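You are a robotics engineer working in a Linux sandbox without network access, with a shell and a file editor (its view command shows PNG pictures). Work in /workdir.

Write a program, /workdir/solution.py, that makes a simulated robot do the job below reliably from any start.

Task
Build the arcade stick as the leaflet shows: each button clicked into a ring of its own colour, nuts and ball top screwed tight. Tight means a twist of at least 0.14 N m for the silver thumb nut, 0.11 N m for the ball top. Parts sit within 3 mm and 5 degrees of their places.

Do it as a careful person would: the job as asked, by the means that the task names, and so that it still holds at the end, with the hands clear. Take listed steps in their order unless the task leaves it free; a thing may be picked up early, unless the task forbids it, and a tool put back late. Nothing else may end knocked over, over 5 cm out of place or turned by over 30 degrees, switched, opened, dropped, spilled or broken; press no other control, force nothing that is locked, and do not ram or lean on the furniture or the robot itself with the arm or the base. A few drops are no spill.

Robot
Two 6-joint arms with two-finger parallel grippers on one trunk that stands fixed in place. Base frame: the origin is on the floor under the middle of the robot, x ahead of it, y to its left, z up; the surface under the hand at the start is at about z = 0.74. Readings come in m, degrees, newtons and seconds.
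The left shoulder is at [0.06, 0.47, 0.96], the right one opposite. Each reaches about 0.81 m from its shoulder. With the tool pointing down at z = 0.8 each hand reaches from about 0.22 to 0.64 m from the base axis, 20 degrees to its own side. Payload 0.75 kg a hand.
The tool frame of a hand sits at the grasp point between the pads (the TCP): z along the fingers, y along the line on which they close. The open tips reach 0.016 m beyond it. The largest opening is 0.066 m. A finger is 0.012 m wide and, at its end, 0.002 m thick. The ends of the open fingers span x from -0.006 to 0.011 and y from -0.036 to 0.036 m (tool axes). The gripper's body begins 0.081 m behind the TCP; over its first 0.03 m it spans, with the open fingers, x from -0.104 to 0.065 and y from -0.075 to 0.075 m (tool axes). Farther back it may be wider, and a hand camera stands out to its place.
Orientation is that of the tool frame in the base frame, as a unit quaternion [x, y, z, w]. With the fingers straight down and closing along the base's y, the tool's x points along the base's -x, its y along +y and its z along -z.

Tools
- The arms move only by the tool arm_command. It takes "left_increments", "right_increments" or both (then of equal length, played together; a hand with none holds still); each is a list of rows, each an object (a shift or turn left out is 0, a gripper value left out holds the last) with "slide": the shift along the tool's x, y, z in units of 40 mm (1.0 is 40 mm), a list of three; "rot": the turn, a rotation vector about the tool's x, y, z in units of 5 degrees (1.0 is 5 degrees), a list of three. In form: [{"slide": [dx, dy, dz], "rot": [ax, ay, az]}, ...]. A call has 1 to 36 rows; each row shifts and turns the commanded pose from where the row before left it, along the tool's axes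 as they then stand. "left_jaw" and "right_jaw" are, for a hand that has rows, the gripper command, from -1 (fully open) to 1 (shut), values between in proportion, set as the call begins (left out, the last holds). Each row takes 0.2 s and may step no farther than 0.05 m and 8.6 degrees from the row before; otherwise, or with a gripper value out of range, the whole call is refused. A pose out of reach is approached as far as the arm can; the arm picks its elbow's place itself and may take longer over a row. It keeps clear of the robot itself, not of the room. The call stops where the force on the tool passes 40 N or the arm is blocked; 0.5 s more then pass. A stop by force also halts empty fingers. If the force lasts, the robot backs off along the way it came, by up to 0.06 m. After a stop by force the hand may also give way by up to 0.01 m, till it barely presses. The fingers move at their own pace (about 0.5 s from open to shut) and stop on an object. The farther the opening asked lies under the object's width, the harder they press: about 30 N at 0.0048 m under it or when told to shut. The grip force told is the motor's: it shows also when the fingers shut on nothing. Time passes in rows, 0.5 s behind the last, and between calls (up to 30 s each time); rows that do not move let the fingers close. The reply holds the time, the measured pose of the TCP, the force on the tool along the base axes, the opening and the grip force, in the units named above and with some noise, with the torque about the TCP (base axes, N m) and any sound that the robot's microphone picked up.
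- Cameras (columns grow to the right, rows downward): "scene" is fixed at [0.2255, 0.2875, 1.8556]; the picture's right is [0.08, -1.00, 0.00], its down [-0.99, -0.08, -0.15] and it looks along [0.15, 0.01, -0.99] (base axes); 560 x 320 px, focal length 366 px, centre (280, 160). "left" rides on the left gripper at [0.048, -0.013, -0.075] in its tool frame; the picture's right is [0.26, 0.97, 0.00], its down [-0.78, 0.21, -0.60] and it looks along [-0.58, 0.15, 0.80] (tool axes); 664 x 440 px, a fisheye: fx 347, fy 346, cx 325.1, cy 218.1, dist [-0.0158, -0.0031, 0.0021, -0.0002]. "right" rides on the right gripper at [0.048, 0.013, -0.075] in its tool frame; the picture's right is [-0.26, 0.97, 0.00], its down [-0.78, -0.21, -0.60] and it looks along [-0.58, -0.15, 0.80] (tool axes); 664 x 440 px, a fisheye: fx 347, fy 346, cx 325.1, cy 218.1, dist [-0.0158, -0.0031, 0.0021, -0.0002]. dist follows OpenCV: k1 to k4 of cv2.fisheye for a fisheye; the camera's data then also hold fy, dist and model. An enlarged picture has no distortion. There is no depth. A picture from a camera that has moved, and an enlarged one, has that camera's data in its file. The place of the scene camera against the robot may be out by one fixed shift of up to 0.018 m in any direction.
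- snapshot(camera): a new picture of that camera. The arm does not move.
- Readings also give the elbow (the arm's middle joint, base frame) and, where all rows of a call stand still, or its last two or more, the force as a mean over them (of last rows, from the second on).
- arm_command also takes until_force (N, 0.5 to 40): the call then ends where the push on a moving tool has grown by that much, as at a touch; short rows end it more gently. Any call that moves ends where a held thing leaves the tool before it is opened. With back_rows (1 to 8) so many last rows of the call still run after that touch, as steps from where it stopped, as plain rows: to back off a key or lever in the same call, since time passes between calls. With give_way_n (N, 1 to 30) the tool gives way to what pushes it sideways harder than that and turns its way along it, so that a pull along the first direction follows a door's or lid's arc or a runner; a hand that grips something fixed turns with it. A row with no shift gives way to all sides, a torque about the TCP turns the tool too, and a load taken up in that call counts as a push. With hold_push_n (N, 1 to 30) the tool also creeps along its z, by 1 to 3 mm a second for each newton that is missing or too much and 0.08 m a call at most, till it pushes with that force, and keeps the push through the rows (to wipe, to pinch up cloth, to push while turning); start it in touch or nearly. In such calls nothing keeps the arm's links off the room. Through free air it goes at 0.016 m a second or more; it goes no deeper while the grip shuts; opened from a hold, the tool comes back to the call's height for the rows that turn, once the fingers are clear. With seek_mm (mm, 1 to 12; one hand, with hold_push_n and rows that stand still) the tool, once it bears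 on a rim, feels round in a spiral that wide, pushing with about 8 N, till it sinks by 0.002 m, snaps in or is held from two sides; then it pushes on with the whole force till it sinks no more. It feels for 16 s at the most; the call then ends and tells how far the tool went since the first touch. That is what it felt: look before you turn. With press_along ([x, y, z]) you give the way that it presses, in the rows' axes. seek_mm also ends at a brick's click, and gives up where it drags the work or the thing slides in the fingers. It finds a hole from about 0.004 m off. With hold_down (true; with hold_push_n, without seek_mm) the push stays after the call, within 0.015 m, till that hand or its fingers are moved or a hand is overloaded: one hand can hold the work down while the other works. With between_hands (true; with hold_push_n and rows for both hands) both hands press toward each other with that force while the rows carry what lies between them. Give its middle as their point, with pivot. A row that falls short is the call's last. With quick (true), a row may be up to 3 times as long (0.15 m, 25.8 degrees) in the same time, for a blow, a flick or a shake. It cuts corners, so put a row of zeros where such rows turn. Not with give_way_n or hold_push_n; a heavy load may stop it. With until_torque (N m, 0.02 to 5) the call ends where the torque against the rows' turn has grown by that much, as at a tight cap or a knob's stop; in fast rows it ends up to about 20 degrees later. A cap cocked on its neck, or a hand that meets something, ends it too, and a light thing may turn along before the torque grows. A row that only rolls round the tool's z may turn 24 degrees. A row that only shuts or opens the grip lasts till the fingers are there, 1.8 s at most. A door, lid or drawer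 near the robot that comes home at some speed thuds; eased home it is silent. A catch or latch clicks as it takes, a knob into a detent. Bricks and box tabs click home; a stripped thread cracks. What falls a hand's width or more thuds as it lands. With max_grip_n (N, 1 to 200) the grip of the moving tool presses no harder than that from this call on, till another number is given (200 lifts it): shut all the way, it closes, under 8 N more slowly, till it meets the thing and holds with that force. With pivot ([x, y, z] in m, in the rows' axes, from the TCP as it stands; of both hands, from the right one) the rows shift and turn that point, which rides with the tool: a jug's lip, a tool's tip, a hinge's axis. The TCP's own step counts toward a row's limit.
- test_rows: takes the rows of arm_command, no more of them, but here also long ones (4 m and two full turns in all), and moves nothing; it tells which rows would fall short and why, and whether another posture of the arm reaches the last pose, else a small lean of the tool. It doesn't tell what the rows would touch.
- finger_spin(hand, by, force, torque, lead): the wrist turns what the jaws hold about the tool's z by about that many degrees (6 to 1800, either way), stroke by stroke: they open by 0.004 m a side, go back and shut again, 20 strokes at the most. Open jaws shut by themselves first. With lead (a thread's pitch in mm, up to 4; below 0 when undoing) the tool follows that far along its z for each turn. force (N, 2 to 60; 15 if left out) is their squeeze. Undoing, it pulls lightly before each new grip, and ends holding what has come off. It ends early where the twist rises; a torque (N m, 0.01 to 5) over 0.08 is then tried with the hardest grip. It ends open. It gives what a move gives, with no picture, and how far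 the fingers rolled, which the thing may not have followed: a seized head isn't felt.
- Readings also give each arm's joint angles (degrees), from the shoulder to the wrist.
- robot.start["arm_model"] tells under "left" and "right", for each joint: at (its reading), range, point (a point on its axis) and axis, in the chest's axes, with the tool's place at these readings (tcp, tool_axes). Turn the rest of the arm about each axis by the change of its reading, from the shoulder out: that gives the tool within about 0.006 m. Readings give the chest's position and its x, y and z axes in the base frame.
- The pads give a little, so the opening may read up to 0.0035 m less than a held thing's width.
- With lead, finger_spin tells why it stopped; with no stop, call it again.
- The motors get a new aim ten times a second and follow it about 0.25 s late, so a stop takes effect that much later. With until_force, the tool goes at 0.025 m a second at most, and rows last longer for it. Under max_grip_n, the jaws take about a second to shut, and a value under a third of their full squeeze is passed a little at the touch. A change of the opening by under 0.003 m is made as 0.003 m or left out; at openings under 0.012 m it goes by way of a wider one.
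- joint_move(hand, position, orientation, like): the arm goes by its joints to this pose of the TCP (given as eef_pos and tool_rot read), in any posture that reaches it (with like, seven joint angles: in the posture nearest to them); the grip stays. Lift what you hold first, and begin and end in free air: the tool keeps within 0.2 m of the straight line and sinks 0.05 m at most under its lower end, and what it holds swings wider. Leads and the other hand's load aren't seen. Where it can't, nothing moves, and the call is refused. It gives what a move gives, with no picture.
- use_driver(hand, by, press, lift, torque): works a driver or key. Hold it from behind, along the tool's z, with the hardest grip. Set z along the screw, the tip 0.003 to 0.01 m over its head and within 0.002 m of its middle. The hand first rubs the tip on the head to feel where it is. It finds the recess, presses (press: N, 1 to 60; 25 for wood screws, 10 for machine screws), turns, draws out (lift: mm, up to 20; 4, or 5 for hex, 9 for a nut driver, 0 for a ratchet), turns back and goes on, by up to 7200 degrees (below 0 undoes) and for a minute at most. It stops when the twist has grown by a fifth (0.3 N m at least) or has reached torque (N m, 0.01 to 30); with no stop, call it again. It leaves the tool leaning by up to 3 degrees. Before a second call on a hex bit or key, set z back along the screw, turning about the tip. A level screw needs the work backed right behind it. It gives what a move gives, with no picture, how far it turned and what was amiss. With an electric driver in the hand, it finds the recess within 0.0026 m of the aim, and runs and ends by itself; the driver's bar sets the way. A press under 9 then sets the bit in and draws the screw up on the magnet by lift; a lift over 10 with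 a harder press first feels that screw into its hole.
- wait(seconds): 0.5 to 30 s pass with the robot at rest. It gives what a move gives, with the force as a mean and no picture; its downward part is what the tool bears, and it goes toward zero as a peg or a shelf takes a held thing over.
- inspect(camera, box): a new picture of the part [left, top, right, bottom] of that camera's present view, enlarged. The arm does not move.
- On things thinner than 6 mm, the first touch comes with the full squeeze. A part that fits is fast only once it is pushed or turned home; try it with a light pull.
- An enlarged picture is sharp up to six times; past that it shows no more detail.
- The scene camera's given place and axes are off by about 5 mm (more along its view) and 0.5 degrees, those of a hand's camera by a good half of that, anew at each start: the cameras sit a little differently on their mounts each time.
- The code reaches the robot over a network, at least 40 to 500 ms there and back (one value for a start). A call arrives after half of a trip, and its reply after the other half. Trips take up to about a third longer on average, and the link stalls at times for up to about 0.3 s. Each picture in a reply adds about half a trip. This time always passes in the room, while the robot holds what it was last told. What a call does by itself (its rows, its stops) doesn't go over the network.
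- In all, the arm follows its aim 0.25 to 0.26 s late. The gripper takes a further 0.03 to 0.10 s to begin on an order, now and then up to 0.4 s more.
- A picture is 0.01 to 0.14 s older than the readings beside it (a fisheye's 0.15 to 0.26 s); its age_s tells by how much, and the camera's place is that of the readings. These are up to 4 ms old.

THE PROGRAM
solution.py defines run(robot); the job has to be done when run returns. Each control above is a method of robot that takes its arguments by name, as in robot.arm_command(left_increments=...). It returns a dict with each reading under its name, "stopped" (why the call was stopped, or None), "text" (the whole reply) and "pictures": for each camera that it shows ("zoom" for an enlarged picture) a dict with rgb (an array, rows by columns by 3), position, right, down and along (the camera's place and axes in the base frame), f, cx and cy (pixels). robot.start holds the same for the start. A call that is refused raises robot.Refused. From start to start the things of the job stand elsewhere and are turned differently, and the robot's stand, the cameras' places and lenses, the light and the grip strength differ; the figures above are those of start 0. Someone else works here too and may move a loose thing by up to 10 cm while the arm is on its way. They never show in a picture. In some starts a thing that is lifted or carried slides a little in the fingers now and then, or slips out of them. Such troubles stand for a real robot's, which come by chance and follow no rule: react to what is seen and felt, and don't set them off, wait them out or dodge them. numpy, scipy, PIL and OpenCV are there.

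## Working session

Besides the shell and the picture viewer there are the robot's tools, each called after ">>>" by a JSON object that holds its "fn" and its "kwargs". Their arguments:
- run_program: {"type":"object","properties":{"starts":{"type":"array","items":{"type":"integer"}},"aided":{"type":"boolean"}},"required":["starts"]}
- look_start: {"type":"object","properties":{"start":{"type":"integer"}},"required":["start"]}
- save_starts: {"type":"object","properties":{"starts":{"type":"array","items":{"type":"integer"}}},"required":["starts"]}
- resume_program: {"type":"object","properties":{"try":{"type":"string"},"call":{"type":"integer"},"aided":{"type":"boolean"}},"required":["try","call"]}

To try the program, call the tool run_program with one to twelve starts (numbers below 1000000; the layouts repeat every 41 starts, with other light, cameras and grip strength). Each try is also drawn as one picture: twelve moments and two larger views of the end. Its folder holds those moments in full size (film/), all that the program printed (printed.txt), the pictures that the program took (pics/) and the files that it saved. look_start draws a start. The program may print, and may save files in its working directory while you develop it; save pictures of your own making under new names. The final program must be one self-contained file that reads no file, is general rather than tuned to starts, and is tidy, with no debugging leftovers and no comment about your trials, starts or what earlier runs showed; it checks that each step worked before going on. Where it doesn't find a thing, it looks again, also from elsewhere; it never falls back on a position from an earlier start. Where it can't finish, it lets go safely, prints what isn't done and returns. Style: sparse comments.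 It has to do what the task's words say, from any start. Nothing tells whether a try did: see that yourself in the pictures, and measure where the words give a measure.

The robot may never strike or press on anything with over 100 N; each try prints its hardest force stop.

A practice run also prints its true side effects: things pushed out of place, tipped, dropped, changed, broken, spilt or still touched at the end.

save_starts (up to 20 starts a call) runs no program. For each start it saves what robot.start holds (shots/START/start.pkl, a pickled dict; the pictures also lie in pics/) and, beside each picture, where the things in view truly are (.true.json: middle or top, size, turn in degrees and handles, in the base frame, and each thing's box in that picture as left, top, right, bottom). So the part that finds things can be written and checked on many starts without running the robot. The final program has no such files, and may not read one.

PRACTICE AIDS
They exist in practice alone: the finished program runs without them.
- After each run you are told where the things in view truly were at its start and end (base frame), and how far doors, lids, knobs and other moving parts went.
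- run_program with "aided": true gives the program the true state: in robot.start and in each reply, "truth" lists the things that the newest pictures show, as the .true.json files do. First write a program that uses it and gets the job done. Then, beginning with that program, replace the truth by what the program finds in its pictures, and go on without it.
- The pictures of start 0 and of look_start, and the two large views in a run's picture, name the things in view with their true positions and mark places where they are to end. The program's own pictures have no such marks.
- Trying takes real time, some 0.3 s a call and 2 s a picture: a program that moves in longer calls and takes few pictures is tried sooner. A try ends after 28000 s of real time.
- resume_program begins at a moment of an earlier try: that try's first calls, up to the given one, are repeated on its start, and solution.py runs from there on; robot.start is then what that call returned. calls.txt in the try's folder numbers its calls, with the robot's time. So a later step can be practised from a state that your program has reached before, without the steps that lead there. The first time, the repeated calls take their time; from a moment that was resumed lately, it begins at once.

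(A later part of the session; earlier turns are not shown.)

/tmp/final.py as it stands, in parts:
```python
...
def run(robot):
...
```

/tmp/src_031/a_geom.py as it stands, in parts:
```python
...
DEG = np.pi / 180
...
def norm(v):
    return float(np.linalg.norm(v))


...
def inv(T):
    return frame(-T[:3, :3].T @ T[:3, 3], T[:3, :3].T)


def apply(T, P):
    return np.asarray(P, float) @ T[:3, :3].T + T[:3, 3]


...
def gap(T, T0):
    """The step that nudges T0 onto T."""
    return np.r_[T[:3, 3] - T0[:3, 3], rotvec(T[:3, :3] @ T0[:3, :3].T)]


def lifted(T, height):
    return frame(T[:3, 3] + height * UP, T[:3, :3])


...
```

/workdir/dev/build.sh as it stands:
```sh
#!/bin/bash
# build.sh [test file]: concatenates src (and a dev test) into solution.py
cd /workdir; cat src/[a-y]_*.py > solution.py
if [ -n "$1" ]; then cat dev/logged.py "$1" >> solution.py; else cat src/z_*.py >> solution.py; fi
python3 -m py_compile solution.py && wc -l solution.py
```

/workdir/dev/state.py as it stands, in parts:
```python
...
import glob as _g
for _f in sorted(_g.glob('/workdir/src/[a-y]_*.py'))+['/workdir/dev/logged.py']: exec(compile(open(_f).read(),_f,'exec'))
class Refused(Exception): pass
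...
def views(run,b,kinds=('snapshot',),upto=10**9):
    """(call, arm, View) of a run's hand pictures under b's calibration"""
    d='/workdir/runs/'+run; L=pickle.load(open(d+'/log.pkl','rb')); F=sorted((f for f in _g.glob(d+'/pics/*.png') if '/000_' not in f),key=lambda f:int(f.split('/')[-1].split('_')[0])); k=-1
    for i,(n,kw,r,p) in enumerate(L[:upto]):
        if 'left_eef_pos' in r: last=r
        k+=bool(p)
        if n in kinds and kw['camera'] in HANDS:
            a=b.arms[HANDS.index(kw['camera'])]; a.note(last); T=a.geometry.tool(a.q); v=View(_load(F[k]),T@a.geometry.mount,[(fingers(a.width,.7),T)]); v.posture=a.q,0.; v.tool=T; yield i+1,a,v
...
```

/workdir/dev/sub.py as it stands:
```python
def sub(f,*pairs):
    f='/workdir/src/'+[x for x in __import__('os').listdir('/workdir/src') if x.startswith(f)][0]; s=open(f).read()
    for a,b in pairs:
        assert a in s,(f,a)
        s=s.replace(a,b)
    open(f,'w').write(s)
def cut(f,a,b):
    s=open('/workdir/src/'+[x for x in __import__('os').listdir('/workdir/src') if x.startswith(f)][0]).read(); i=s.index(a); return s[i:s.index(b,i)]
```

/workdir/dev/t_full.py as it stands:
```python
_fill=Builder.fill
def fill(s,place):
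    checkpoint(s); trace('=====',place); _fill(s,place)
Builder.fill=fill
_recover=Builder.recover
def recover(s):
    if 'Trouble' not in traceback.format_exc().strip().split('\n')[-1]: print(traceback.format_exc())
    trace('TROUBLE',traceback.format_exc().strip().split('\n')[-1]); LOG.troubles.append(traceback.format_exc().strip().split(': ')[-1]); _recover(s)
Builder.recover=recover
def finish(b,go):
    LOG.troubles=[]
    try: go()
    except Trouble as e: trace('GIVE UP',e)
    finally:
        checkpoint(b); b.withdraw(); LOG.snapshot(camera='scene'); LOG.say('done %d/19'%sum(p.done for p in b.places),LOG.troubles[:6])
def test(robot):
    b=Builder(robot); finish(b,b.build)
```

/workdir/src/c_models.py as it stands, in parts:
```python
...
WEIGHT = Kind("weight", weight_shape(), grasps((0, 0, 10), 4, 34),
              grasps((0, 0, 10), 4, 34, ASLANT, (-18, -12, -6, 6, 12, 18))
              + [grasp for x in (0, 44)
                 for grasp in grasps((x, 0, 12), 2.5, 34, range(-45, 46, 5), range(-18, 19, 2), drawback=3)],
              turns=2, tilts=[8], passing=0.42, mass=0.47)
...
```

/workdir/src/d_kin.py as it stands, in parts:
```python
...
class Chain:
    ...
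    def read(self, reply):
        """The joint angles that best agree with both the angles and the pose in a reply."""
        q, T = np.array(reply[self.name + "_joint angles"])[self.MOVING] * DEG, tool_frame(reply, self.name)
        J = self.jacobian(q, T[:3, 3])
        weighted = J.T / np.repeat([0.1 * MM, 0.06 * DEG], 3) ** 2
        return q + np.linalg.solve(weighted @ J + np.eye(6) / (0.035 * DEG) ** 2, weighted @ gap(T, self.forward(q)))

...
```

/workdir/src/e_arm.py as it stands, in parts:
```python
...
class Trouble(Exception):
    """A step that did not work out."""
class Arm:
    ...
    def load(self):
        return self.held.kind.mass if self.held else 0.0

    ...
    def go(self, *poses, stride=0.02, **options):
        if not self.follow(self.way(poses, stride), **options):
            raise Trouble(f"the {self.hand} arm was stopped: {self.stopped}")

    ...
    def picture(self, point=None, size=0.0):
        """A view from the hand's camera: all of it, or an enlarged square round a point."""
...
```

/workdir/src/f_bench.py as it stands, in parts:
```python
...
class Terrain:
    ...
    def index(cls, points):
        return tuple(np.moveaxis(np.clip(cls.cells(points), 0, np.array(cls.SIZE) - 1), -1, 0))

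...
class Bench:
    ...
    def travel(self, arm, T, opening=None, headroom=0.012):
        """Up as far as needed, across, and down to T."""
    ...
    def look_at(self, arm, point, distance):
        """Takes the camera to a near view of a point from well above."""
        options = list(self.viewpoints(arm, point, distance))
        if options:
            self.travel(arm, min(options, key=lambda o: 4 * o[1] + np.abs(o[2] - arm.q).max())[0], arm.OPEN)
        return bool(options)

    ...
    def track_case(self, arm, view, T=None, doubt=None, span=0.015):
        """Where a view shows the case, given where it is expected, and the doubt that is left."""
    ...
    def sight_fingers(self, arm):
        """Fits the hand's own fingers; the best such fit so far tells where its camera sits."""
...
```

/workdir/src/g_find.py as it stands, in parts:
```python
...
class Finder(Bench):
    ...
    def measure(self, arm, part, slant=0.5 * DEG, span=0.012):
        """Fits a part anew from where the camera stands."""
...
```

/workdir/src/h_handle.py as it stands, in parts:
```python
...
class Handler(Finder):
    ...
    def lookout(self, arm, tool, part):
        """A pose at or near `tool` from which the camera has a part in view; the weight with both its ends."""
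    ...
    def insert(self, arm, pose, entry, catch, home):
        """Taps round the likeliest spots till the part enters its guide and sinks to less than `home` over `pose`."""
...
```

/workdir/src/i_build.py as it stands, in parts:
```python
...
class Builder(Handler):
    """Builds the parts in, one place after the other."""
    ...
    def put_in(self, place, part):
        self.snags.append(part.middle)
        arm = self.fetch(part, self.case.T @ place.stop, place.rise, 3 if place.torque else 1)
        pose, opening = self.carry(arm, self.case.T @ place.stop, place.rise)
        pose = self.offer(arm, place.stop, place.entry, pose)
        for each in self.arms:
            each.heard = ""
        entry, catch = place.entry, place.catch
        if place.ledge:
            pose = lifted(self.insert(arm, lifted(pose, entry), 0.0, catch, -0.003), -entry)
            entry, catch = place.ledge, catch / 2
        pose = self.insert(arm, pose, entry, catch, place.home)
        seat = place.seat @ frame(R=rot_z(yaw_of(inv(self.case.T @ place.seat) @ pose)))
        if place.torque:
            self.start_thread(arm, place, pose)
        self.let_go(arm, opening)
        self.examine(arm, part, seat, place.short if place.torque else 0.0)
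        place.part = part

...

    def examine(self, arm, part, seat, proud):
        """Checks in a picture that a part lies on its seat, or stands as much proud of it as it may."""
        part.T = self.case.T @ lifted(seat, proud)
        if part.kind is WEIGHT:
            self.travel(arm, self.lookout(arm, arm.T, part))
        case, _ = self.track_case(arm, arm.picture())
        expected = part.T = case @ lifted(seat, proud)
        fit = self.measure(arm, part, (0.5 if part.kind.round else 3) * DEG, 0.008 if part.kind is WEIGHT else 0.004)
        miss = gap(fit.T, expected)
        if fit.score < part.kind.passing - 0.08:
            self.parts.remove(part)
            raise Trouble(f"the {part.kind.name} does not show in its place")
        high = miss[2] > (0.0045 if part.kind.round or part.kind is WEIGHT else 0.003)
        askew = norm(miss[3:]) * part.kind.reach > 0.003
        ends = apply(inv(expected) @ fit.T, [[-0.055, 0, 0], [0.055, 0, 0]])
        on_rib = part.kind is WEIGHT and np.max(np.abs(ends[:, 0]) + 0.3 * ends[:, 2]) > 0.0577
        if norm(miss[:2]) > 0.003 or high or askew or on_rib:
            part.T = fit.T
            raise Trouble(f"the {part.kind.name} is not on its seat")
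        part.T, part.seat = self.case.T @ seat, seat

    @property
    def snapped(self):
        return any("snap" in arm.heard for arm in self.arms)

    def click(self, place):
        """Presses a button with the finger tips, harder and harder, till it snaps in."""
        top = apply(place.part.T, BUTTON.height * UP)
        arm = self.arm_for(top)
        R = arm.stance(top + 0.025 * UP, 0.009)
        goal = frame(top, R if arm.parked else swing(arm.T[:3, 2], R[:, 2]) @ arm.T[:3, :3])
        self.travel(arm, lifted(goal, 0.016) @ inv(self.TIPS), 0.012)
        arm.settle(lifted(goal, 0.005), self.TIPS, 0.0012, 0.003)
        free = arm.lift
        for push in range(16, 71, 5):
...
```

```bash
cd /workdir; python3 - <<'E'
exec(open('/workdir/dev/sub.py').read())
import glob
f=glob.glob('/workdir/src/i_*.py')[0]; s=open(f).read()
a=s.index('    def examine('); b=s.index('    @property\n    def snapped')
s=s[:a]+'''    def examine(self, arm, part, seat, proud):
        """Checks in a picture, and in doubt from elsewhere, that a part lies on its seat or that much proud of it."""
        kind, seen = part.kind, None
        part.T = self.case.T @ lifted(seat, proud)
        if kind is WEIGHT:
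            self.travel(arm, self.lookout(arm, arm.T, part))
        for again in (False, True):
            if again and not self.look_at(arm, part.middle, 0.18):
                break
            case, _ = self.track_case(arm, arm.picture())
            expected = part.T = case @ lifted(seat, proud)
            fit = self.measure(arm, part, (0.5 if kind.round else 3) * DEG, 0.008 if kind is WEIGHT else 0.004)
            if fit.score < kind.passing - 0.08:
                continue
            if self.seated(kind, fit.T, expected):
                part.T, part.seat = self.case.T @ seat, seat
                return
            part.T = seen = fit.T
        if seen is None:
            self.parts.remove(part)
            raise Trouble(f"the {kind.name} does not show in its place")
        part.T = seen
        raise Trouble(f"the {kind.name} is not on its seat")

    @staticmethod
    def seated(kind, T, expected):
        miss = gap(T, expected)
        high = miss[2] > (0.0045 if kind.round or kind is WEIGHT else 0.003)
        askew = norm(miss[3:]) * kind.reach > 0.003
        ends = apply(inv(expected) @ T, [[-0.055, 0, 0], [0.055, 0, 0]])
        on_rib = kind is WEIGHT and np.max(np.abs(ends[:, 0]) + 0.3 * ends[:, 2]) > 0.0577
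        return not (norm(miss[:2]) > 0.003 or high or askew or on_rib)

'''+s[b:]
open(f,'w').write(s)
E
dev/build.sh dev/t_full.py; (python3 /tmp/dbg.py 1 2>&1 | tail -3 | cut -c1-200) & (python3 /tmp/dbg.py 13 2>&1 | tail -3 | cut -c1-200); wait; cat /tmp/dbg.py | head -30
```

```text
2415 solution.py
done 16/19 ['the washer did not go in', 'the washer did not go in', 'the washer did not go in', 'the washer did not go in', 'the washer did not go in', 'the washer did not go in']
real 104 s, sim 1677 s
done 16/19 ['the washer did not go in', 'the washer did not go in', 'the washer did not go in', 'the washer did not go in', 'the washer did not go in', 'the washer did not go in']
real 137 s, sim 1849 s
src=open('/workdir/dev/mock.py').read().replace("os.makedirs('/tmp/m'",'''
_nm=Builder.next_move
def nm(s,part,goal,rise,fussy,drag):
    try: return _nm(s,part,goal,rise,fussy,drag)
    except Trouble:
        k=part.kind; t=s.leeways(part); ch=list(itertools.product(s.arms,k.grasps+k.makeshift))
        a,b=s.costs(k,ch,part.T,t),s.costs(k,ch,goal,t,rise)
        print(k.name,tilt_of(part.T)/DEG,part.T[:3,3],'case',s.case.T[:3,3],'start',[(ch[i][0].hand[0],int(i%(len(ch)//2)),round(float(a[i]),1)) for i in np.flatnonzero(np.isfinite(a))],'end',[(ch[i][0].hand[0],int(i%(len(ch)//2)),round(float(b[i]),1)) for i in np.flatnonzero(np.isfinite(b))],len(s.resting_places(part)),file=sys.stderr); os._exit(0)
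Builder.next_move=nm
_rec=Builder.recover
def rec(s):
    if 'out of reach' in traceback.format_exc(): print(traceback.format_exc(),file=sys.stderr); os._exit(0)
    _rec(s)
Builder.recover=rec
os.makedirs('/tmp/m\'''')
exec(src)
```

```bash
cd /workdir; cat dev/mock.py | cut -c1-220; awk '/===== the washer/{on=1} on' /tmp/m/log.txt | head -24 | cut -c1-130
```

```text
"""Kinematic stand-in for the robot with blind fits, to catch slips in the code before a real try."""
import sys,pickle,numpy as np,os
from scipy.spatial.transform import Rotation
exec(compile(open('/workdir/solution.py').read(),'solution.py','exec'))
class Mock:
    Refused=RuntimeError
    def __init__(s,n):
        s.start=pickle.load(open(f'/workdir/runs/011_start{n}/start.pkl','rb')); s.T={h:tool_frame(s.start,h) for h in HANDS}; s.M={h:inv(s.T[h])@camera_frame(s.start['pictures'][h]) for h in HANDS}; s.t=0; s.w={h:.066 f
    def reply(s):
        r={k:v for k,v in s.start.items() if k not in('pictures','arm_model')}; r.update(stopped=None,text='',time=s.t)
        for h in HANDS: r[h+'_eef_pos']=s.T[h][:3,3].tolist(); r[h+'_tool_rot']=Rotation.from_matrix(s.T[h][:3,:3]).as_quat().tolist(); r[h+'_gripper_width']=s.w[h]; r[h+'_joint angles']=np.insert(Chain(s.start,h).invers
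        return r
    def arm_command(s,**k):
        s.t+=.6
        for h in HANDS:
            if h+'_jaw' in k: s.w[h]=(1-k[h+'_jaw'])*.033 or WIDTH[0]
            for w in k.get(h+'_increments',[]): s.T[h]=s.T[h]@frame(np.array(w.get('slide',[0,0,0]))*.04,rot(np.array(w.get('rot',[0,0,0]))*5*DEG)); s.t+=.2
        return s.reply()
    def snapshot(s,camera,key=None):
        p=dict(s.start['pictures'][camera])
        if camera in HANDS: C=s.T[camera]@s.M[camera]; p.update(position=C[:3,3],right=C[:3,0],down=C[:3,1],along=C[:3,2])
        return {'pictures':{key or camera:p},'text':''}
    def inspect(s,camera,box): return s.snapshot(camera,'zoom')
    def __getattr__(s,n): return lambda **k: s.reply()
m=Mock(int(sys.argv[1])); WIDTH=[.02]
PC=np.array([t['centre'] for t in m.start['truth'] if t['name']=='button panel'][0])+[.035,-.3,-.022]
def fit_shape(view,shape,T,cov,reach,prior=None): return Fit(T,np.diag([1e8]*3+[1e6]*3),.9,300)
def best_fit(view,shape,starts,*a): return fit_shape(view,shape,starts[0],0,0)
Plan.best_places=lambda s,shape,poses,span,count=3:[frame(PC) if shape is CASE else poses[len(poses)//2]]
if "Handler" in globals(): _take=Handler.take
def take(s,arm,part,g): WIDTH[0]=g.width-.001; return _take(s,arm,part,g)
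if "Handler" in globals(): Handler.take=take
if "Handler" in globals(): Handler.sink=lambda s,arm,pose,level,free:(arm.go(pose@inv(arm.grip)),0.)[1]
Arm.LOAD_FRICTION=Arm.LOAD_FRICTION*0; Arm.FRICTION=Arm.FRICTION*1e-3; Arm.DROOP=Arm.DROOP*0
rng=np.random.default_rng(1)
def survey(s,enough,near,distance):
    if not s.parts:
        s.parts=true_parts(m.start['truth'],s.site[:3,3]-PC); s.levels[:]=s.ground-.008; cx,cy=np.meshgrid(np.arange(-.15,.18,.001),np.arange(-.44,.44,.001)); s.levels[Terrain.index(s.site[:3,3]+np.stack([cx,cy,0*cx],-1)
        for p in s.parts:
            if p.tilt>10: p.T=p.kind.resting(np.r_[p.middle[:2],s.ground-.008],rot_z(1.)@rot_y(p.tilt*DEG))
        for k,c in ((BUTTON,'blue'),(BUTTON,'blue'),(BUTTON,'green'),(BUTTON,'green'),(BUTTON,'red'),(BUTTON,'red'),(BUTTON,'yellow'),(BALL,'red'),(SLEEVE,None),(NUT,None),(WASHER,None)):
            if len(s.loose(k,c))<min(COUNTS[k],2) or k is NUT and len(s.loose(k))<4: s.parts.append(Part(k,frame(next(p for p in (apply(s.site,[rng.uniform(-.14,.17),rng.uniform(-.43,-.17),-.002]) for _ in range(999)) if
Finder.survey=survey; Finder.notice=lambda s,arm,sure=None:None
def rings(s):
    for p,c in zip(s.places[8:16],'red red yellow yellow green green blue blue'.split()): p.colour=c
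Builder.read_rings=rings
_st=Builder.stroke
def stroke(s,arm,place,end): return _st(s,arm,place,end) or place.turned>1800*DEG
Builder.stroke=stroke
_sc=Builder.screw
def screw(s,place): WIDTH[0]=place.kind.grasps[0].width-.001; _sc(s,place)
Builder.screw=screw
_r=Mock.reply
Mock.reply=lambda s:dict(_r(s),heard='snap' if s.w['left']<.0125 or s.w['right']<.0125 else '')
checkpoint=lambda *a:None
os.makedirs('/tmp/m'+sys.argv[1],exist_ok=True); os.chdir('/tmp/m'+sys.argv[1]); run(m)awk: fatal: cannot open file `/tmp/m/log.txt' for reading: No such file or directory
```

```bash
cd /workdir; python3 - <<'E'
exec(open('/workdir/dev/sub.py').read())
sub('i_', ('''            pose = lifted(self.insert(arm, lifted(pose, entry), 0.0, catch, -0.003), -entry)
''','''            above = entry + 0.0015
            pose = lifted(self.insert(arm, lifted(pose, above), -0.0015, catch, -0.004), -above)
'''))
s=open('dev/mock.py').read()
s=s.replace("Handler.sink=lambda s,arm,pose,level,free:(arm.go(pose@inv(arm.grip)),0.)[1]","Handler.sink=lambda s,arm,pose,level,free:(arm.go(lifted(pose,-.0045*(level<0))@inv(arm.grip)),-.0045*(level<0))[1]")
open('dev/mock.py','w').write(s)
E
dev/build.sh dev/t_full.py; (python3 /tmp/dbg.py 1 2>&1 | tail -3 | cut -c1-200; python3 /tmp/dbg.py 14 2>&1 | tail -3 | cut -c1-200) & (python3 /tmp/dbg.py 13 2>&1 | tail -3 | cut -c1-200; python3 /tmp/dbg.py 18 2>&1 | tail -3 | cut -c1-200); wait
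cat > /tmp/f2.py <<'E'
exec(open('/workdir/dev/state.py').read())
from multiprocessing import Pool
trace=lambda *a:None
class R0: Refused=RuntimeError
def one(run):
    r=R0(); r.start=pickle.load(open('/workdir/runs/%s/start.pkl'%run,'rb')); b=Builder(r); sc={'left':[],'right':[]}
    for c,a,v in views(run,b,upto=32):
        v.blockers=[]; a.picture=lambda: v; b.sight_fingers(a); sc[a.hand].append(round(a.finger_score,2))
    return run[4:]+' '+' | '.join('%s %s'%((-a.geometry.errors[18:21]*1e3).round(1),sc[a.hand]) for a in b.arms)
runs=[d.split('/')[-1] for d in sorted(_g.glob('/workdir/runs/031_*'))+['028_start13','028_start16','028_start5']]
with Pool(2) as p: print('\n'.join(p.map(one,runs)))
E
python3 /tmp/f2.py | cut -c1-130
```

```text
2416 solution.py
done 19/19 []
real 45 s, sim 1168 s
done 19/19 []
real 60 s, sim 1342 s
done 19/19 []
real 57 s, sim 1342 s
done 19/19 []
real 46 s, sim 1266 s
start14 [-4.9  3.   1.3] [0.82, 0.86, 0.86] | [-0.  -1.4 -0.3] [0.72, 0.74]
start20 [-5.4  4.8 -1.7] [0.79, 0.87, 0.87] | [ 3.5 -0.6 -0.6] [0.77, 0.77]
start21 [ 0.9 -1.7  1.3] [0.76, 0.88, 0.88] | [-2.5 -0.2 -2.8] [0.83, 0.83]
start22 [-1.9  1.9  4. ] [0.78, 0.78, 0.78] | [-0.5  0.8 -3.8] [0.85, 0.85]
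start23 [-0.4 -3.  -0.2] [0.85, 0.94, 0.94] | [-1.3 -0.4  1.6] [0.67, 0.71]
start24 [ 1.5 -2.3 -5.7] [0.76, 0.82, 0.82] | [ 1.9  1.6 -4.4] [0.82, 0.82]
start25 [-1.2  0.3  0.3] [0.78, 0.88, 0.88] | [ 2.4  0.6 -0.8] [0.86, 0.86]
start26 [-0.2 -0.4  0.6] [0.83, 0.93, 0.93] | [-2.5  0.5  2.6] [0.85, 0.85]
start27 [ 2.1 -0.2 -4.7] [0.86, 0.91, 0.91] | [-0.3 -2.1 -2. ] [0.7, 0.75]
start28 [-0.2 -1.2  1.2] [0.89, 0.89, 0.89] | [ 1.8  3.7 -5.8] [0.81, 0.81]
start29 [ 1.3  1.9 -1.5] [0.8, 0.9, 0.9] | [ 3.7 -2.3 -0.4] [0.79, 0.83]
start30 [-2.4 -2.8  1.8] [0.71, 0.86, 0.88] | [ 0.9  1.5 -1.3] [0.81, 0.81]
start13 [ 3.1 -0.4 -2. ] [0.84, 0.84, 0.84] | [3.1 1.3 1.9] [0.84, 0.84]
start16 [-2.4 -1.3 -5. ] [0.8, 0.87, 0.87] | [ 0.3 -3.1  2.1] [0.82, 0.83]
start5 [-3.2 -2.6  2.2] [0.8, 0.92, 0.92] | [-1.8  1.7 -0.5] [0.79, 0.79]
```

```bash
cd /workdir; rm -rf /tmp/src_032; cp -r src /tmp/src_032; python3 dev/final.py; wc -l solution.py; grep -c "trace\|truth\|open(" solution.py; head -20 solution.py; python3 dev/mock.py 1 2>&1 | tail -3; python3 -m pyflakes solution.py 2>&1 | head; cp solution.py /tmp/final_032.py
```

```text
2324 lines; long: []
named once: ['__str__', 'run']
2324 solution.py
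1
"""Builds the arcade stick with two soft arms, guided by model fits in the cameras' pictures."""
import contextlib
import functools
import itertools

import cv2
import numpy as np
from scipy import ndimage
from scipy.linalg import block_diag
from scipy.spatial import ConvexHull
from scipy.spatial.transform import Rotation

MM = 1e-3
DEG = np.pi / 180
UP = np.array([0.0, 0.0, 1.0])
DOWN = np.diag([-1.0, 1.0, -1.0])
HANDS = ("left", "right")


# ---------------------------------------------------------------- geometry
    s.parts=true_parts(m.start['truth'],s.site[:3,3]-PC); s.levels[:]=s.ground-.008; cx,cy=np.meshgrid(np.arange(-.15,.18,.001),np.arange(-.44,.44,.001)); s.levels[Terrain.index(s.site[:3,3]+np.stack([cx,cy,0*cx],-1))]=s.ground
            ^^^^^^^^^^
NameError: name 'true_parts' is not defined
python3.13: No module named pyflakes
```

```bash
cd /workdir; grep -n "trace\|truth\|open(" solution.py; python3 - <<'E' 2>&1 | tail -3
import sys; sys.argv=['m','1']
src=open('/workdir/dev/mock.py').read()
lg=open('/workdir/dev/logged.py').read()
src=src.replace("class Mock:",lg[lg.index("KINDS="):]+"\nclass Mock:")
exec(src)
E
cmp solution.py /tmp/final_032.py && echo same
```

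```text
1292:        span = 3 * np.sqrt(np.trace(doubt[:3, :3])) + 0.2 * np.sqrt(doubt[5, 5])
The arcade stick is built.
same
```

>>> {"fn": "run_program", "kwargs": {"starts": [31,32,33,34,35,36,37,38,39,40], "aided": false}}

```text
start 31: the program ran to its end; ended at 1971 s after 1503 calls; force stops 0; side effects: none; picture: runs/032_start31/film.png
truly, at the start (base frame, m): steel weight middle [0.595, 0.128, 0.756], turned 119.0 degrees; encoder board middle [0.551, 0.278, 0.755], turned 83.0 degrees; lever unit middle [0.547, 0.482, 0.794], turned -138.0 degrees; button panel middle [0.405, 0.378, 0.772], turned -90.0 degrees; dust washer middle [0.57, -0.122, 0.761], turned 90.0 degrees; shaft sleeve middle [0.547, -0.205, 0.762], turned 172.0 degrees; silver thumb nut middle [0.448, -0.102, 0.755], turned 44.0 degrees; silver thumb nut middle [0.485, -0.177, 0.755], turned 90.0 degrees; silver thumb nut middle [0.529, -0.248, 0.755], turned 10.0 degrees; silver thumb nut middle [0.582, -0.2, 0.755], turned -15.0 degrees; red arcade button middle [0.415, -0.177, 0.763], turned 90.0 degrees; red arcade button middle [0.312, -0.239, 0.763], turned -132.0 degrees; yellow arcade button middle [0.303, -0.08, 0.763], turned 135.0 degrees; yellow arcade button middle [0.431, -0.301, 0.763], turned 142.0 degrees; green arcade button middle [0.491, -0.32, 0.763], turned -147.0 degrees; green arcade button middle [0.399, -0.09, 0.763], turned -163.0 degrees
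truly, at the end (base frame, m): button panel middle [0.44, 0.074, 0.802], turned -90.0 degrees; dust washer middle [0.44, 0.153, 0.805], turned 143.0 degrees; shaft sleeve middle [0.44, 0.153, 0.821], turned -152.0 degrees; silver thumb nut middle [0.374, 0.191, 0.811], turned 63.0 degrees; silver thumb nut middle [0.506, 0.191, 0.811], turned 142.0 degrees; silver thumb nut middle [0.373, -0.041, 0.811], turned 34.0 degrees; silver thumb nut middle [0.505, -0.041, 0.811], turned -163.0 degrees; red arcade button middle [0.455, 0.09, 0.799], turned 132.0 degrees; red arcade button middle [0.413, 0.09, 0.799], turned -88.0 degrees; yellow arcade button middle [0.465, 0.052, 0.799], turned 178.0 degrees; yellow arcade button middle [0.423, 0.052, 0.799], turned -159.0 degrees; green arcade button middle [0.423, 0.014, 0.799], turned -86.0 degrees; green arcade button middle [0.465, 0.014, 0.799], turned -178.0 degrees; blue arcade button middle [0.417, -0.024, 0.799], turned -98.0 degrees; blue arcade button middle [0.459, -0.024, 0.799], turned 100.0 degrees; ball top middle [0.44, 0.153, 0.854], turned 73.0 degrees
The arcade stick is built.

start 32: the program ran to its end; ended at 3404 s after 1866 calls; force stops 2, the hardest at 40 N; side effects: none; picture: runs/032_start32/film.png
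truly, at the start (base frame, m): steel weight middle [0.593, 0.232, 0.756], turned 95.0 degrees; encoder board middle [0.667, 0.609, 0.747], turned -74.0 degrees; lever unit middle [0.586, 0.676, 0.794], turned 113.0 degrees; button panel middle [0.405, 0.578, 0.772], turned -90.0 degrees; dust washer middle [0.57, 0.078, 0.761], turned 90.0 degrees; shaft sleeve middle [0.532, -0.117, 0.762], turned -7.0 degrees; silver thumb nut middle [0.619, -0.097, 0.755], turned -79.0 degrees; silver thumb nut middle [0.426, 0.075, 0.755], turned -61.0 degrees; silver thumb nut middle [0.505, -0.027, 0.755], turned 141.0 degrees; silver thumb nut middle [0.525, -0.074, 0.755], turned 54.0 degrees; red arcade button middle [0.476, 0.036, 0.763], turned 55.0 degrees; red arcade button middle [0.344, -0.016, 0.763], turned -98.0 degrees; yellow arcade button middle [0.313, 0.153, 0.763], turned 73.0 degrees; yellow arcade button middle [0.415, -0.107, 0.763], turned 90.0 degrees; green arcade button middle [0.365, -0.149, 0.763], turned 95.0 degrees; green arcade button middle [0.378, 0.106, 0.763], turned 86.0 degrees
truly, at the end (base frame, m): lever unit middle [0.439, 0.356, 0.8], turned 0.0 degrees; button panel middle [0.439, 0.278, 0.802], turned -90.0 degrees; dust washer middle [0.57, 0.078, 0.761], turned 90.0 degrees; shaft sleeve middle [0.531, -0.117, 0.762], turned -7.0 degrees; silver thumb nut middle [0.505, 0.162, 0.811], turned -59.0 degrees; silver thumb nut middle [0.374, 0.394, 0.811], turned -37.0 degrees; silver thumb nut middle [0.506, 0.394, 0.811], turned -175.0 degrees; silver thumb nut middle [0.373, 0.162, 0.811], turned 49.0 degrees; red arcade button middle [0.444, 0.265, 0.823], turned -23.0 degrees; yellow arcade button middle [0.464, 0.256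, 0.799], turned 73.0 degrees; yellow arcade button middle [0.422, 0.256, 0.799], turned 135.0 degrees; green arcade button middle [0.422, 0.218, 0.799], turned 125.0 degrees; green arcade button middle [0.464, 0.218, 0.799], turned 99.0 degrees; blue arcade button middle [0.416, 0.18, 0.799], turned 46.0 degrees; blue arcade button middle [0.458, 0.18, 0.799], turned -21.0 degrees; ball top middle [0.413, 0.294, 0.813], turned -93.0 degrees
the button is not where it was; trying again
the button slipped out; trying again
the left arm was stopped: stopped in row 2 (left hand): the force on the tool passed its limit at 40 N (the readings are from after the stop); the commanded pose is now the measured one; trying again
the button did not go in; trying again
the button slipped out; trying again
no button was found
the button is not where it was; trying again
no button was found
Giving up: too many tries with a button.
Not done: the button at (-27, 16) mm in the case; the washer at (0, 78) mm in the case; the sleeve at (0, 78) mm in the case; the ball top at (0, 78) mm in the case.

start 33: the program ran to its end; ended at 1985 s after 1601 calls; force stops 1, the hardest at 52 N; side effects: none; picture: runs/032_start33/film.png
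truly, at the start (base frame, m): steel weight middle [0.595, 0.178, 0.756], turned -106.0 degrees; encoder board middle [0.678, 0.528, 0.747], turned -54.0 degrees; lever unit middle [0.572, 0.473, 0.794], turned -149.0 degrees; button panel middle [0.405, 0.478, 0.772], turned -90.0 degrees; dust washer middle [0.57, -0.022, 0.761], turned 90.0 degrees; shaft sleeve middle [0.52, -0.189, 0.762], turned -95.0 degrees; silver thumb nut middle [0.286, -0.013, 0.749], turned -143.0 degrees; silver thumb nut middle [0.485, -0.077, 0.755], turned 90.0 degrees; silver thumb nut middle [0.563, -0.144, 0.755], turned -172.0 degrees; silver thumb nut middle [0.405, -0.247, 0.755], turned 10.0 degrees; red arcade button middle [0.415, -0.077, 0.763], turned 90.0 degrees; red arcade button middle [0.345, -0.142, 0.763], turned 90.0 degrees; yellow arcade button middle [0.308, 0.2, 0.763], turned 49.0 degrees; yellow arcade button middle [0.426, -0.203, 0.763], turned 172.0 degrees; green arcade button middle [0.304, -0.239, 0.763], turned 8.0 degrees; green arcade button middle [0.437, 0.0, 0.763], turned -142.0 degrees
truly, at the end (base frame, m): button panel middle [0.444, 0.18, 0.802], turned -88.0 degrees; dust washer middle [0.441, 0.258, 0.805], turned 122.0 degrees; shaft sleeve middle [0.441, 0.258, 0.821], turned -49.0 degrees; silver thumb nut middle [0.374, 0.294, 0.811], turned 179.0 degrees; silver thumb nut middle [0.38, 0.062, 0.811], turned 77.0 degrees; silver thumb nut middle [0.506, 0.298, 0.811], turned -96.0 degrees; red arcade button middle [0.458, 0.196, 0.799], turned 136.0 degrees; red arcade button middle [0.416, 0.195, 0.799], turned 125.0 degrees; yellow arcade button middle [0.469, 0.158, 0.799], turned 50.0 degrees; yellow arcade button middle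 [0.427, 0.157, 0.799], turned -141.0 degrees; green arcade button middle [0.428, 0.119, 0.799], turned 38.0 degrees; green arcade button middle [0.47, 0.12, 0.799], turned -93.0 degrees; blue arcade button middle [0.423, 0.081, 0.799], turned -41.0 degrees; blue arcade button middle [0.465, 0.082, 0.799], turned 78.0 degrees; ball top middle [0.441, 0.258, 0.854], turned -168.0 degrees; arcade stick case middle [0.443, 0.18, 0.782], turned -88.0 degrees
the nut is not where it was; trying again
a pose is out of reach; trying again
The arcade stick is built.

start 34: the program ran to its end; ended at 2183 s after 1363 calls; force stops 0; side effects: none; picture: runs/032_start34/film.png
truly, at the start (base frame, m): steel weight middle [0.599, 0.344, 0.756], turned 56.0 degrees; encoder board middle [0.622, 0.484, 0.755], turned -22.0 degrees; lever unit middle [0.589, 0.691, 0.794], turned 176.0 degrees; button panel middle [0.405, 0.578, 0.772], turned -90.0 degrees; dust washer middle [0.57, 0.078, 0.761], turned 90.0 degrees; shaft sleeve middle [0.536, -0.048, 0.762], turned 19.0 degrees; silver thumb nut middle [0.485, 0.088, 0.755], turned 90.0 degrees; silver thumb nut middle [0.485, 0.023, 0.755], turned 90.0 degrees; silver thumb nut middle [0.549, -0.121, 0.755], turned -1.0 degrees; silver thumb nut middle [0.386, -0.034, 0.755], turned 64.0 degrees; red arcade button middle [0.415, 0.023, 0.763], turned 90.0 degrees; red arcade button middle [0.309, -0.037, 0.763], turned -82.0 degrees; yellow arcade button middle [0.296, 0.108, 0.763], turned 71.0 degrees; yellow arcade button middle [0.407, -0.15, 0.763], turned -45.0 degrees; green arcade button middle [0.323, -0.09, 0.763], turned 110.0 degrees; green arcade button middle [0.427, 0.104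, 0.763], turned -26.0 degrees
truly, at the end (base frame, m): button panel middle [0.437, 0.279, 0.802], turned -90.0 degrees; dust washer middle [0.437, 0.357, 0.805], turned 96.0 degrees; shaft sleeve middle [0.438, 0.357, 0.821], turned 104.0 degrees; silver thumb nut middle [0.372, 0.395, 0.811], turned 121.0 degrees; silver thumb nut middle [0.504, 0.395, 0.811], turned 119.0 degrees; silver thumb nut middle [0.504, 0.163, 0.811], turned 45.0 degrees; silver thumb nut middle [0.372, 0.163, 0.811], turned 53.0 degrees; red arcade button middle [0.452, 0.295, 0.799], turned 106.0 degrees; red arcade button middle [0.41, 0.295, 0.799], turned -52.0 degrees; yellow arcade button middle [0.462, 0.257, 0.799], turned 86.0 degrees; yellow arcade button middle [0.42, 0.257, 0.799], turned -15.0 degrees; green arcade button middle [0.42, 0.219, 0.799], turned -143.0 degrees; green arcade button middle [0.462, 0.219, 0.799], turned -5.0 degrees; blue arcade button middle [0.456, 0.181, 0.799], turned 94.0 degrees; blue arcade button middle [0.414, 0.181, 0.799], turned 43.0 degrees; ball top middle [0.438, 0.357, 0.854], turned -164.0 degrees
The arcade stick is built.

start 35: the program ran to its end; ended at 1804 s after 1396 calls; force stops 0; side effects: none; picture: runs/032_start35/film.png
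truly, at the start (base frame, m): steel weight middle [0.584, 0.258, 0.756], turned 130.0 degrees; encoder board middle [0.601, 0.513, 0.755], turned 135.0 degrees; lever unit middle [0.585, 0.6, 0.794], turned -17.0 degrees; button panel middle [0.405, 0.578, 0.772], turned -90.0 degrees; dust washer middle [0.57, 0.078, 0.761], turned 90.0 degrees; shaft sleeve middle [0.588, -0.051, 0.762], turned -43.0 degrees; silver thumb nut middle [0.329, 0.158, 0.755], turned 172.0 degrees; silver thumb nut middle [0.509, 0.048, 0.755], turned 34.0 degrees; silver thumb nut middle [0.485, -0.132, 0.755], turned 178.0 degrees; silver thumb nut middle [0.523, -0.146, 0.755], turned 155.0 degrees; red arcade button middle [0.399, 0.049, 0.763], turned -35.0 degrees; red arcade button middle [0.31, -0.031, 0.763], turned 2.0 degrees; yellow arcade button middle [0.386, -0.187, 0.756], turned -37.0 degrees; yellow arcade button middle [0.424, -0.078, 0.763], turned -154.0 degrees; green arcade button middle [0.537, -0.095, 0.763], turned 39.0 degrees; green arcade button middle [0.506, 0.1, 0.763], turned -4.0 degrees
truly, at the end (base frame, m): button panel middle [0.441, 0.279, 0.802], turned -89.0 degrees; dust washer middle [0.44, 0.357, 0.805], turned 92.0 degrees; shaft sleeve middle [0.44, 0.357, 0.821], turned 8.0 degrees; silver thumb nut middle [0.373, 0.394, 0.811], turned 157.0 degrees; silver thumb nut middle [0.505, 0.395, 0.811], turned 52.0 degrees; silver thumb nut middle [0.508, 0.163, 0.811], turned -165.0 degrees; silver thumb nut middle [0.376, 0.162, 0.811], turned -150.0 degrees; red arcade button middle [0.456, 0.295, 0.799], turned -19.0 degrees; red arcade button middle [0.414, 0.295, 0.799], turned 19.0 degrees; yellow arcade button middle [0.424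, 0.257, 0.799], turned 24.0 degrees; yellow arcade button middle [0.466, 0.258, 0.799], turned -139.0 degrees; green arcade button middle [0.425, 0.219, 0.799], turned 145.0 degrees; green arcade button middle [0.467, 0.22, 0.799], turned 42.0 degrees; blue arcade button middle [0.461, 0.182, 0.799], turned -119.0 degrees; blue arcade button middle [0.419, 0.181, 0.799], turned -120.0 degrees; ball top middle [0.44, 0.357, 0.854], turned 90.0 degrees
the nut is not where it was; trying again
The arcade stick is built.

start 36: the program ran to its end; ended at 2056 s after 1425 calls; force stops 0; side effects: none; picture: runs/032_start36/film.png
truly, at the start (base frame, m): steel weight middle [0.596, 0.263, 0.756], turned 66.0 degrees; encoder board middle [0.56, 0.439, 0.755], turned 91.0 degrees; button panel middle [0.405, 0.578, 0.772], turned -90.0 degrees; dust washer middle [0.57, 0.078, 0.761], turned 90.0 degrees; shaft sleeve middle [0.467, -0.015, 0.762], turned -34.0 degrees; silver thumb nut middle [0.286, 0.157, 0.749], turned 56.0 degrees; silver thumb nut middle [0.535, 0.023, 0.755], turned -146.0 degrees; silver thumb nut middle [0.318, -0.055, 0.755], turned 150.0 degrees; silver thumb nut middle [0.511, -0.137, 0.755], turned 89.0 degrees; red arcade button middle [0.415, 0.023, 0.763], turned 90.0 degrees; red arcade button middle [0.575, -0.15, 0.763], turned -36.0 degrees; yellow arcade button middle [0.514, 0.088, 0.763], turned -128.0 degrees; yellow arcade button middle [0.45, -0.139, 0.763], turned 61.0 degrees; green arcade button middle [0.343, -0.144, 0.763], turned -97.0 degrees; green arcade button middle [0.445, 0.096, 0.763], turned -177.0 degrees; blue arcade button middle [0.395, -0.034, 0.763], turned -158.0 degrees
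truly, at the end (base frame, m): button panel middle [0.442, 0.276, 0.802], turned -89.0 degrees; dust washer middle [0.441, 0.355, 0.805], turned 83.0 degrees; shaft sleeve middle [0.441, 0.355, 0.821], turned 14.0 degrees; silver thumb nut middle [0.374, 0.392, 0.811], turned 83.0 degrees; silver thumb nut middle [0.506, 0.393, 0.811], turned -135.0 degrees; silver thumb nut middle [0.377, 0.16, 0.811], turned 155.0 degrees; silver thumb nut middle [0.509, 0.161, 0.811], turned 154.0 degrees; red arcade button middle [0.457, 0.292, 0.799], turned 105.0 degrees; red arcade button middle [0.415, 0.291, 0.799], turned 41.0 degrees; yellow arcade button middle [0.468, 0.254, 0.799], turned -88.0 degrees; yellow arcade button middle [0.426, 0.254, 0.799], turned 92.0 degrees; green arcade button middle [0.426, 0.216, 0.799], turned 22.0 degrees; green arcade button middle [0.468, 0.216, 0.799], turned 166.0 degrees; blue arcade button middle [0.42, 0.178, 0.799], turned -38.0 degrees; blue arcade button middle [0.462, 0.178, 0.799], turned 101.0 degrees; ball top middle [0.441, 0.355, 0.854], turned -82.0 degrees
The arcade stick is built.

start 37: the program ran to its end; ended at 1887 s after 1422 calls; force stops 0; side effects: none; picture: runs/032_start37/film.png
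truly, at the start (base frame, m): steel weight middle [0.61, 0.186, 0.756], turned -91.0 degrees; encoder board middle [0.621, 0.429, 0.755], turned 178.0 degrees; lever unit middle [0.577, 0.567, 0.794], turned -83.0 degrees; button panel middle [0.405, 0.578, 0.772], turned -90.0 degrees; dust washer middle [0.57, 0.078, 0.761], turned 90.0 degrees; shaft sleeve middle [0.364, -0.108, 0.762], turned -141.0 degrees; silver thumb nut middle [0.324, 0.184, 0.755], turned -164.0 degrees; silver thumb nut middle [0.534, 0.034, 0.755], turned -93.0 degrees; silver thumb nut middle [0.483, -0.081, 0.755], turned -155.0 degrees; silver thumb nut middle [0.595, -0.036, 0.755], turned -28.0 degrees; red arcade button middle [0.415, 0.023, 0.763], turned 90.0 degrees; red arcade button middle [0.345, -0.042, 0.763], turned 90.0 degrees; yellow arcade button middle [0.307, 0.115, 0.763], turned 84.0 degrees; yellow arcade button middle [0.302, 0.011, 0.763], turned 168.0 degrees; green arcade button middle [0.306, -0.121, 0.763], turned 177.0 degrees; green arcade button middle [0.498, 0.1, 0.763], turned -15.0 degrees
truly, at the end (base frame, m): button panel middle [0.442, 0.279, 0.802], turned -90.0 degrees; dust washer middle [0.441, 0.357, 0.805], turned 97.0 degrees; shaft sleeve middle [0.441, 0.357, 0.821], turned -92.0 degrees; silver thumb nut middle [0.375, 0.394, 0.811], turned -174.0 degrees; silver thumb nut middle [0.507, 0.395, 0.811], turned -70.0 degrees; silver thumb nut middle [0.376, 0.162, 0.811], turned -88.0 degrees; silver thumb nut middle [0.508, 0.163, 0.811], turned 27.0 degrees; red arcade button middle [0.457, 0.295, 0.799], turned 117.0 degrees; red arcade button middle [0.415, 0.295, 0.799], turned 58.0 degrees; yellow arcade button middle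 [0.467, 0.257, 0.799], turned 99.0 degrees; yellow arcade button middle [0.425, 0.257, 0.799], turned -176.0 degrees; green arcade button middle [0.425, 0.219, 0.799], turned -168.0 degrees; green arcade button middle [0.467, 0.219, 0.799], turned 31.0 degrees; blue arcade button middle [0.461, 0.181, 0.799], turned 76.0 degrees; blue arcade button middle [0.419, 0.181, 0.799], turned 107.0 degrees; ball top middle [0.441, 0.357, 0.854], turned -110.0 degrees
The arcade stick is built.

start 38: the program ran to its end; ended at 2005 s after 1612 calls; force stops 0; side effects: none; picture: runs/032_start38/film.png
truly, at the start (base frame, m): steel weight middle [0.595, 0.166, 0.756], turned 105.0 degrees; encoder board middle [0.595, 0.365, 0.755], turned 22.0 degrees; lever unit middle [0.54, 0.598, 0.794], turned -48.0 degrees; button panel middle [0.405, 0.478, 0.772], turned -90.0 degrees; dust washer middle [0.57, -0.022, 0.761], turned 90.0 degrees; shaft sleeve middle [0.433, -0.246, 0.762], turned -85.0 degrees; silver thumb nut middle [0.288, 0.176, 0.75], turned -71.0 degrees; silver thumb nut middle [0.514, -0.056, 0.755], turned 87.0 degrees; silver thumb nut middle [0.526, -0.194, 0.755], turned -1.0 degrees; silver thumb nut middle [0.514, -0.108, 0.755], turned -17.0 degrees; red arcade button middle [0.415, -0.077, 0.763], turned 90.0 degrees; red arcade button middle [0.316, -0.132, 0.763], turned -88.0 degrees; yellow arcade button middle [0.318, 0.047, 0.763], turned -134.0 degrees; yellow arcade button middle [0.433, -0.193, 0.763], turned -108.0 degrees; green arcade button middle [0.309, -0.209, 0.763], turned -156.0 degrees; green arcade button middle [0.415, -0.012, 0.763], turned 90.0 degrees
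truly, at the end (base frame, m): button panel middle [0.442, 0.177, 0.802], turned -90.0 degrees; dust washer middle [0.442, 0.255, 0.805], turned 127.0 degrees; shaft sleeve middle [0.441, 0.255, 0.821], turned -31.0 degrees; silver thumb nut middle [0.376, 0.294, 0.811], turned 173.0 degrees; silver thumb nut middle [0.508, 0.293, 0.811], turned 153.0 degrees; silver thumb nut middle [0.506, 0.061, 0.811], turned -69.0 degrees; silver thumb nut middle [0.374, 0.062, 0.811], turned 51.0 degrees; red arcade button middle [0.457, 0.193, 0.799], turned 134.0 degrees; red arcade button middle [0.415, 0.193, 0.799], turned -59.0 degrees; yellow arcade button middle [0.467, 0.154, 0.799], turned -164.0 degrees; yellow arcade button middle [0.425, 0.155, 0.799], turned -63.0 degrees; green arcade button middle [0.424, 0.117, 0.799], turned -33.0 degrees; green arcade button middle [0.466, 0.116, 0.799], turned 104.0 degrees; blue arcade button middle [0.418, 0.079, 0.799], turned 30.0 degrees; blue arcade button middle [0.46, 0.079, 0.799], turned 137.0 degrees; ball top middle [0.441, 0.255, 0.854], turned 104.0 degrees
the button is not where it was; trying again
The arcade stick is built.

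start 39: the program ran to its end; ended at 2435 s after 1530 calls; force stops 0; side effects: none; picture: runs/032_start39/film.png
truly, at the start (base frame, m): steel weight middle [0.586, 0.078, 0.756], turned -77.0 degrees; encoder board middle [0.638, 0.412, 0.753], turned -70.0 degrees; lever unit middle [0.578, 0.581, 0.794], turned -148.0 degrees; button panel middle [0.405, 0.478, 0.772], turned -90.0 degrees; dust washer middle [0.57, -0.022, 0.761], turned 90.0 degrees; shaft sleeve middle [0.599, -0.107, 0.762], turned 71.0 degrees; silver thumb nut middle [0.499, -0.006, 0.755], turned 128.0 degrees; silver thumb nut middle [0.442, -0.08, 0.755], turned 10.0 degrees; silver thumb nut middle [0.338, -0.183, 0.755], turned 71.0 degrees; silver thumb nut middle [0.469, -0.145, 0.755], turned 58.0 degrees; red arcade button middle [0.434, -0.026, 0.763], turned 143.0 degrees; red arcade button middle [0.566, -0.155, 0.763], turned -20.0 degrees; yellow arcade button middle [0.314, 0.168, 0.763], turned -76.0 degrees; yellow arcade button middle [0.431, -0.229, 0.763], turned 9.0 degrees; green arcade button middle [0.328, -0.228, 0.763], turned 87.0 degrees; green arcade button middle [0.326, 0.004, 0.763], turned 85.0 degrees
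truly, at the end (base frame, m): button panel middle [0.442, 0.176, 0.802], turned -90.0 degrees; dust washer middle [0.441, 0.255, 0.805], turned 166.0 degrees; shaft sleeve middle [0.441, 0.255, 0.821], turned 131.0 degrees; silver thumb nut middle [0.375, 0.293, 0.811], turned 164.0 degrees; silver thumb nut middle [0.507, 0.293, 0.811], turned 33.0 degrees; silver thumb nut middle [0.508, 0.061, 0.811], turned 111.0 degrees; silver thumb nut middle [0.376, 0.061, 0.811], turned 38.0 degrees; red arcade button middle [0.457, 0.192, 0.799], turned 173.0 degrees; red arcade button middle [0.415, 0.192, 0.799], turned 55.0 degrees; yellow arcade button middle [0.467, 0.154, 0.799], turned -90.0 degrees; yellow arcade button middle [0.425, 0.154, 0.799], turned 54.0 degrees; green arcade button middle [0.425, 0.116, 0.799], turned -151.0 degrees; green arcade button middle [0.467, 0.116, 0.799], turned 83.0 degrees; blue arcade button middle [0.419, 0.078, 0.799], turned -165.0 degrees; blue arcade button middle [0.461, 0.078, 0.799], turned 76.0 degrees; ball top middle [0.441, 0.255, 0.854], turned -98.0 degrees
The arcade stick is built.

start 40: the program ran to its end; ended at 1987 s after 1545 calls; force stops 0; side effects: none; picture: runs/032_start40/film.png
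truly, at the start (base frame, m): steel weight middle [0.567, 0.128, 0.756], turned -78.0 degrees; encoder board middle [0.604, 0.336, 0.755], turned -116.0 degrees; lever unit middle [0.575, 0.578, 0.794], turned 64.0 degrees; button panel middle [0.405, 0.478, 0.772], turned -90.0 degrees; dust washer middle [0.57, -0.022, 0.761], turned 90.0 degrees; shaft sleeve middle [0.593, -0.162, 0.762], turned -45.0 degrees; silver thumb nut middle [0.286, 0.117, 0.749], turned -78.0 degrees; silver thumb nut middle [0.404, -0.255, 0.755], turned 77.0 degrees; silver thumb nut middle [0.46, -0.088, 0.755], turned -64.0 degrees; silver thumb nut middle [0.354, -0.217, 0.755], turned 73.0 degrees; red arcade button middle [0.415, -0.077, 0.763], turned 90.0 degrees; red arcade button middle [0.327, -0.156, 0.763], turned 133.0 degrees; yellow arcade button middle [0.326, 0.005, 0.763], turned 173.0 degrees; yellow arcade button middle [0.538, -0.159, 0.763], turned -24.0 degrees; green arcade button middle [0.309, -0.237, 0.763], turned 91.0 degrees; green arcade button middle [0.423, -0.019, 0.763], turned -62.0 degrees
truly, at the end (base frame, m): button panel middle [0.44, 0.178, 0.802], turned -90.0 degrees; dust washer middle [0.44, 0.256, 0.805], turned 113.0 degrees; shaft sleeve middle [0.44, 0.256, 0.821], turned 25.0 degrees; silver thumb nut middle [0.374, 0.294, 0.811], turned -42.0 degrees; silver thumb nut middle [0.504, 0.061, 0.811], turned 91.0 degrees; silver thumb nut middle [0.506, 0.293, 0.811], turned 44.0 degrees; silver thumb nut middle [0.372, 0.062, 0.811], turned 121.0 degrees; red arcade button middle [0.455, 0.193, 0.799], turned 152.0 degrees; red arcade button middle [0.413, 0.194, 0.799], turned 119.0 degrees; yellow arcade button middle [0.465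, 0.155, 0.799], turned -173.0 degrees; yellow arcade button middle [0.423, 0.156, 0.799], turned 21.0 degrees; green arcade button middle [0.422, 0.118, 0.799], turned 119.0 degrees; green arcade button middle [0.464, 0.117, 0.799], turned -62.0 degrees; blue arcade button middle [0.458, 0.079, 0.799], turned -4.0 degrees; blue arcade button middle [0.416, 0.08, 0.799], turned 129.0 degrees; ball top middle [0.44, 0.255, 0.854], turned -143.0 degrees
the weight is not where it was; trying again
The arcade stick is built.
```

```bash
cd /workdir; cmp solution.py /tmp/final_032.py && echo "solution unchanged"; ls runs/032_start33; ls runs/032_start33/film; head -c 1500 runs/032_start33/calls.txt; echo; tail -n 5 runs/032_start33/calls.txt | cut -c1-300; ls runs/032_start33/pics | wc -l; ls runs/032_start33/pics | sort -n | tail -6
```

```text
solution unchanged
calls.txt
film
film.png
pics
printed.txt
solution.py
00_0s.png
01_54s.png
02_111s.png
03_184s.png
04_292s.png
05_449s.png
06_724s.png
07_891s.png
08_1103s.png
09_1361s.png
10_1675s.png
11_1985s.png
1 2.7 s arm_command
2 4.5 s arm_command
3 4.6 s snapshot
4 6.4 s inspect
5 9.1 s arm_command
6 9.1 s snapshot
7 9.7 s inspect
8 12.8 s arm_command
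9 12.9 s snapshot
10 13.6 s inspect
11 19.6 s arm_command
12 19.6 s inspect
13 23.3 s arm_command
14 23.3 s inspect
15 27.0 s arm_command
16 27.1 s inspect
17 29.3 s arm_command
18 29.3 s inspect
19 31.6 s arm_command
20 31.7 s inspect
21 34.7 s arm_command
22 37.5 s arm_command
23 37.6 s snapshot
24 38.1 s inspect
25 41.6 s arm_command
26 41.6 s snapshot
27 42.3 s inspect
28 47.8 s arm_command
29 47.8 s inspect
30 50.7 s arm_command
31 50.8 s inspect
32 53.7 s arm_command
33 53.8 s inspect
34 58.0 s arm_command
35 58.1 s inspect
36 61.8 s arm_command
37 61.8 s inspect
38 64.9 s arm_command
39 67.5 s arm_command
40 67.5 s snapshot
41 70.6 s arm_command
42 70.7 s snapshot
43 72.7 s inspect
44 73.3 s inspect
45 80.3 s inspect
46 86.4 s arm_command
47 86.4 s snapshot
48 86.6 s inspect
49 88.6 s arm_command
50 88.7 s snapshot
51 90.6 s arm_command
52 90.7 s snapshot
53 90.9 s inspect
54 95.4 s arm_command
55 95.4 s snapshot
56 95.6 s inspect
57 99.5 s inspect
58 104.8 s arm_command
59 104.9 s snapshot
60 105.1 s inspect
61 107.1 s inspect
62 107.6 s inspect
63 109.3 s inspect
64 110.8 s inspect
65 111.2 s inspect
66 112.1 s inspect
67 118.8 s arm_command
68 121.2 s arm_command
69 121.2 s snapshot
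70 121.4 s inspect
71 121.9 s inspect
72 122.2 s inspect
73 122.5 s inspect
74 122.8 s inspect
75 128.8 s arm_command
76 128.8 s snapshot
77 
1597 1980.6 s arm_command
1598 1981.9 s arm_command
1599 1982.0 s snapshot
1600 1982.1 s inspect
1601 1985.1 s arm_command
652
1655_left.json
1655_left.png
1667_left.json
1667_left.png
1668_zoom.json
1668_zoom.png
```

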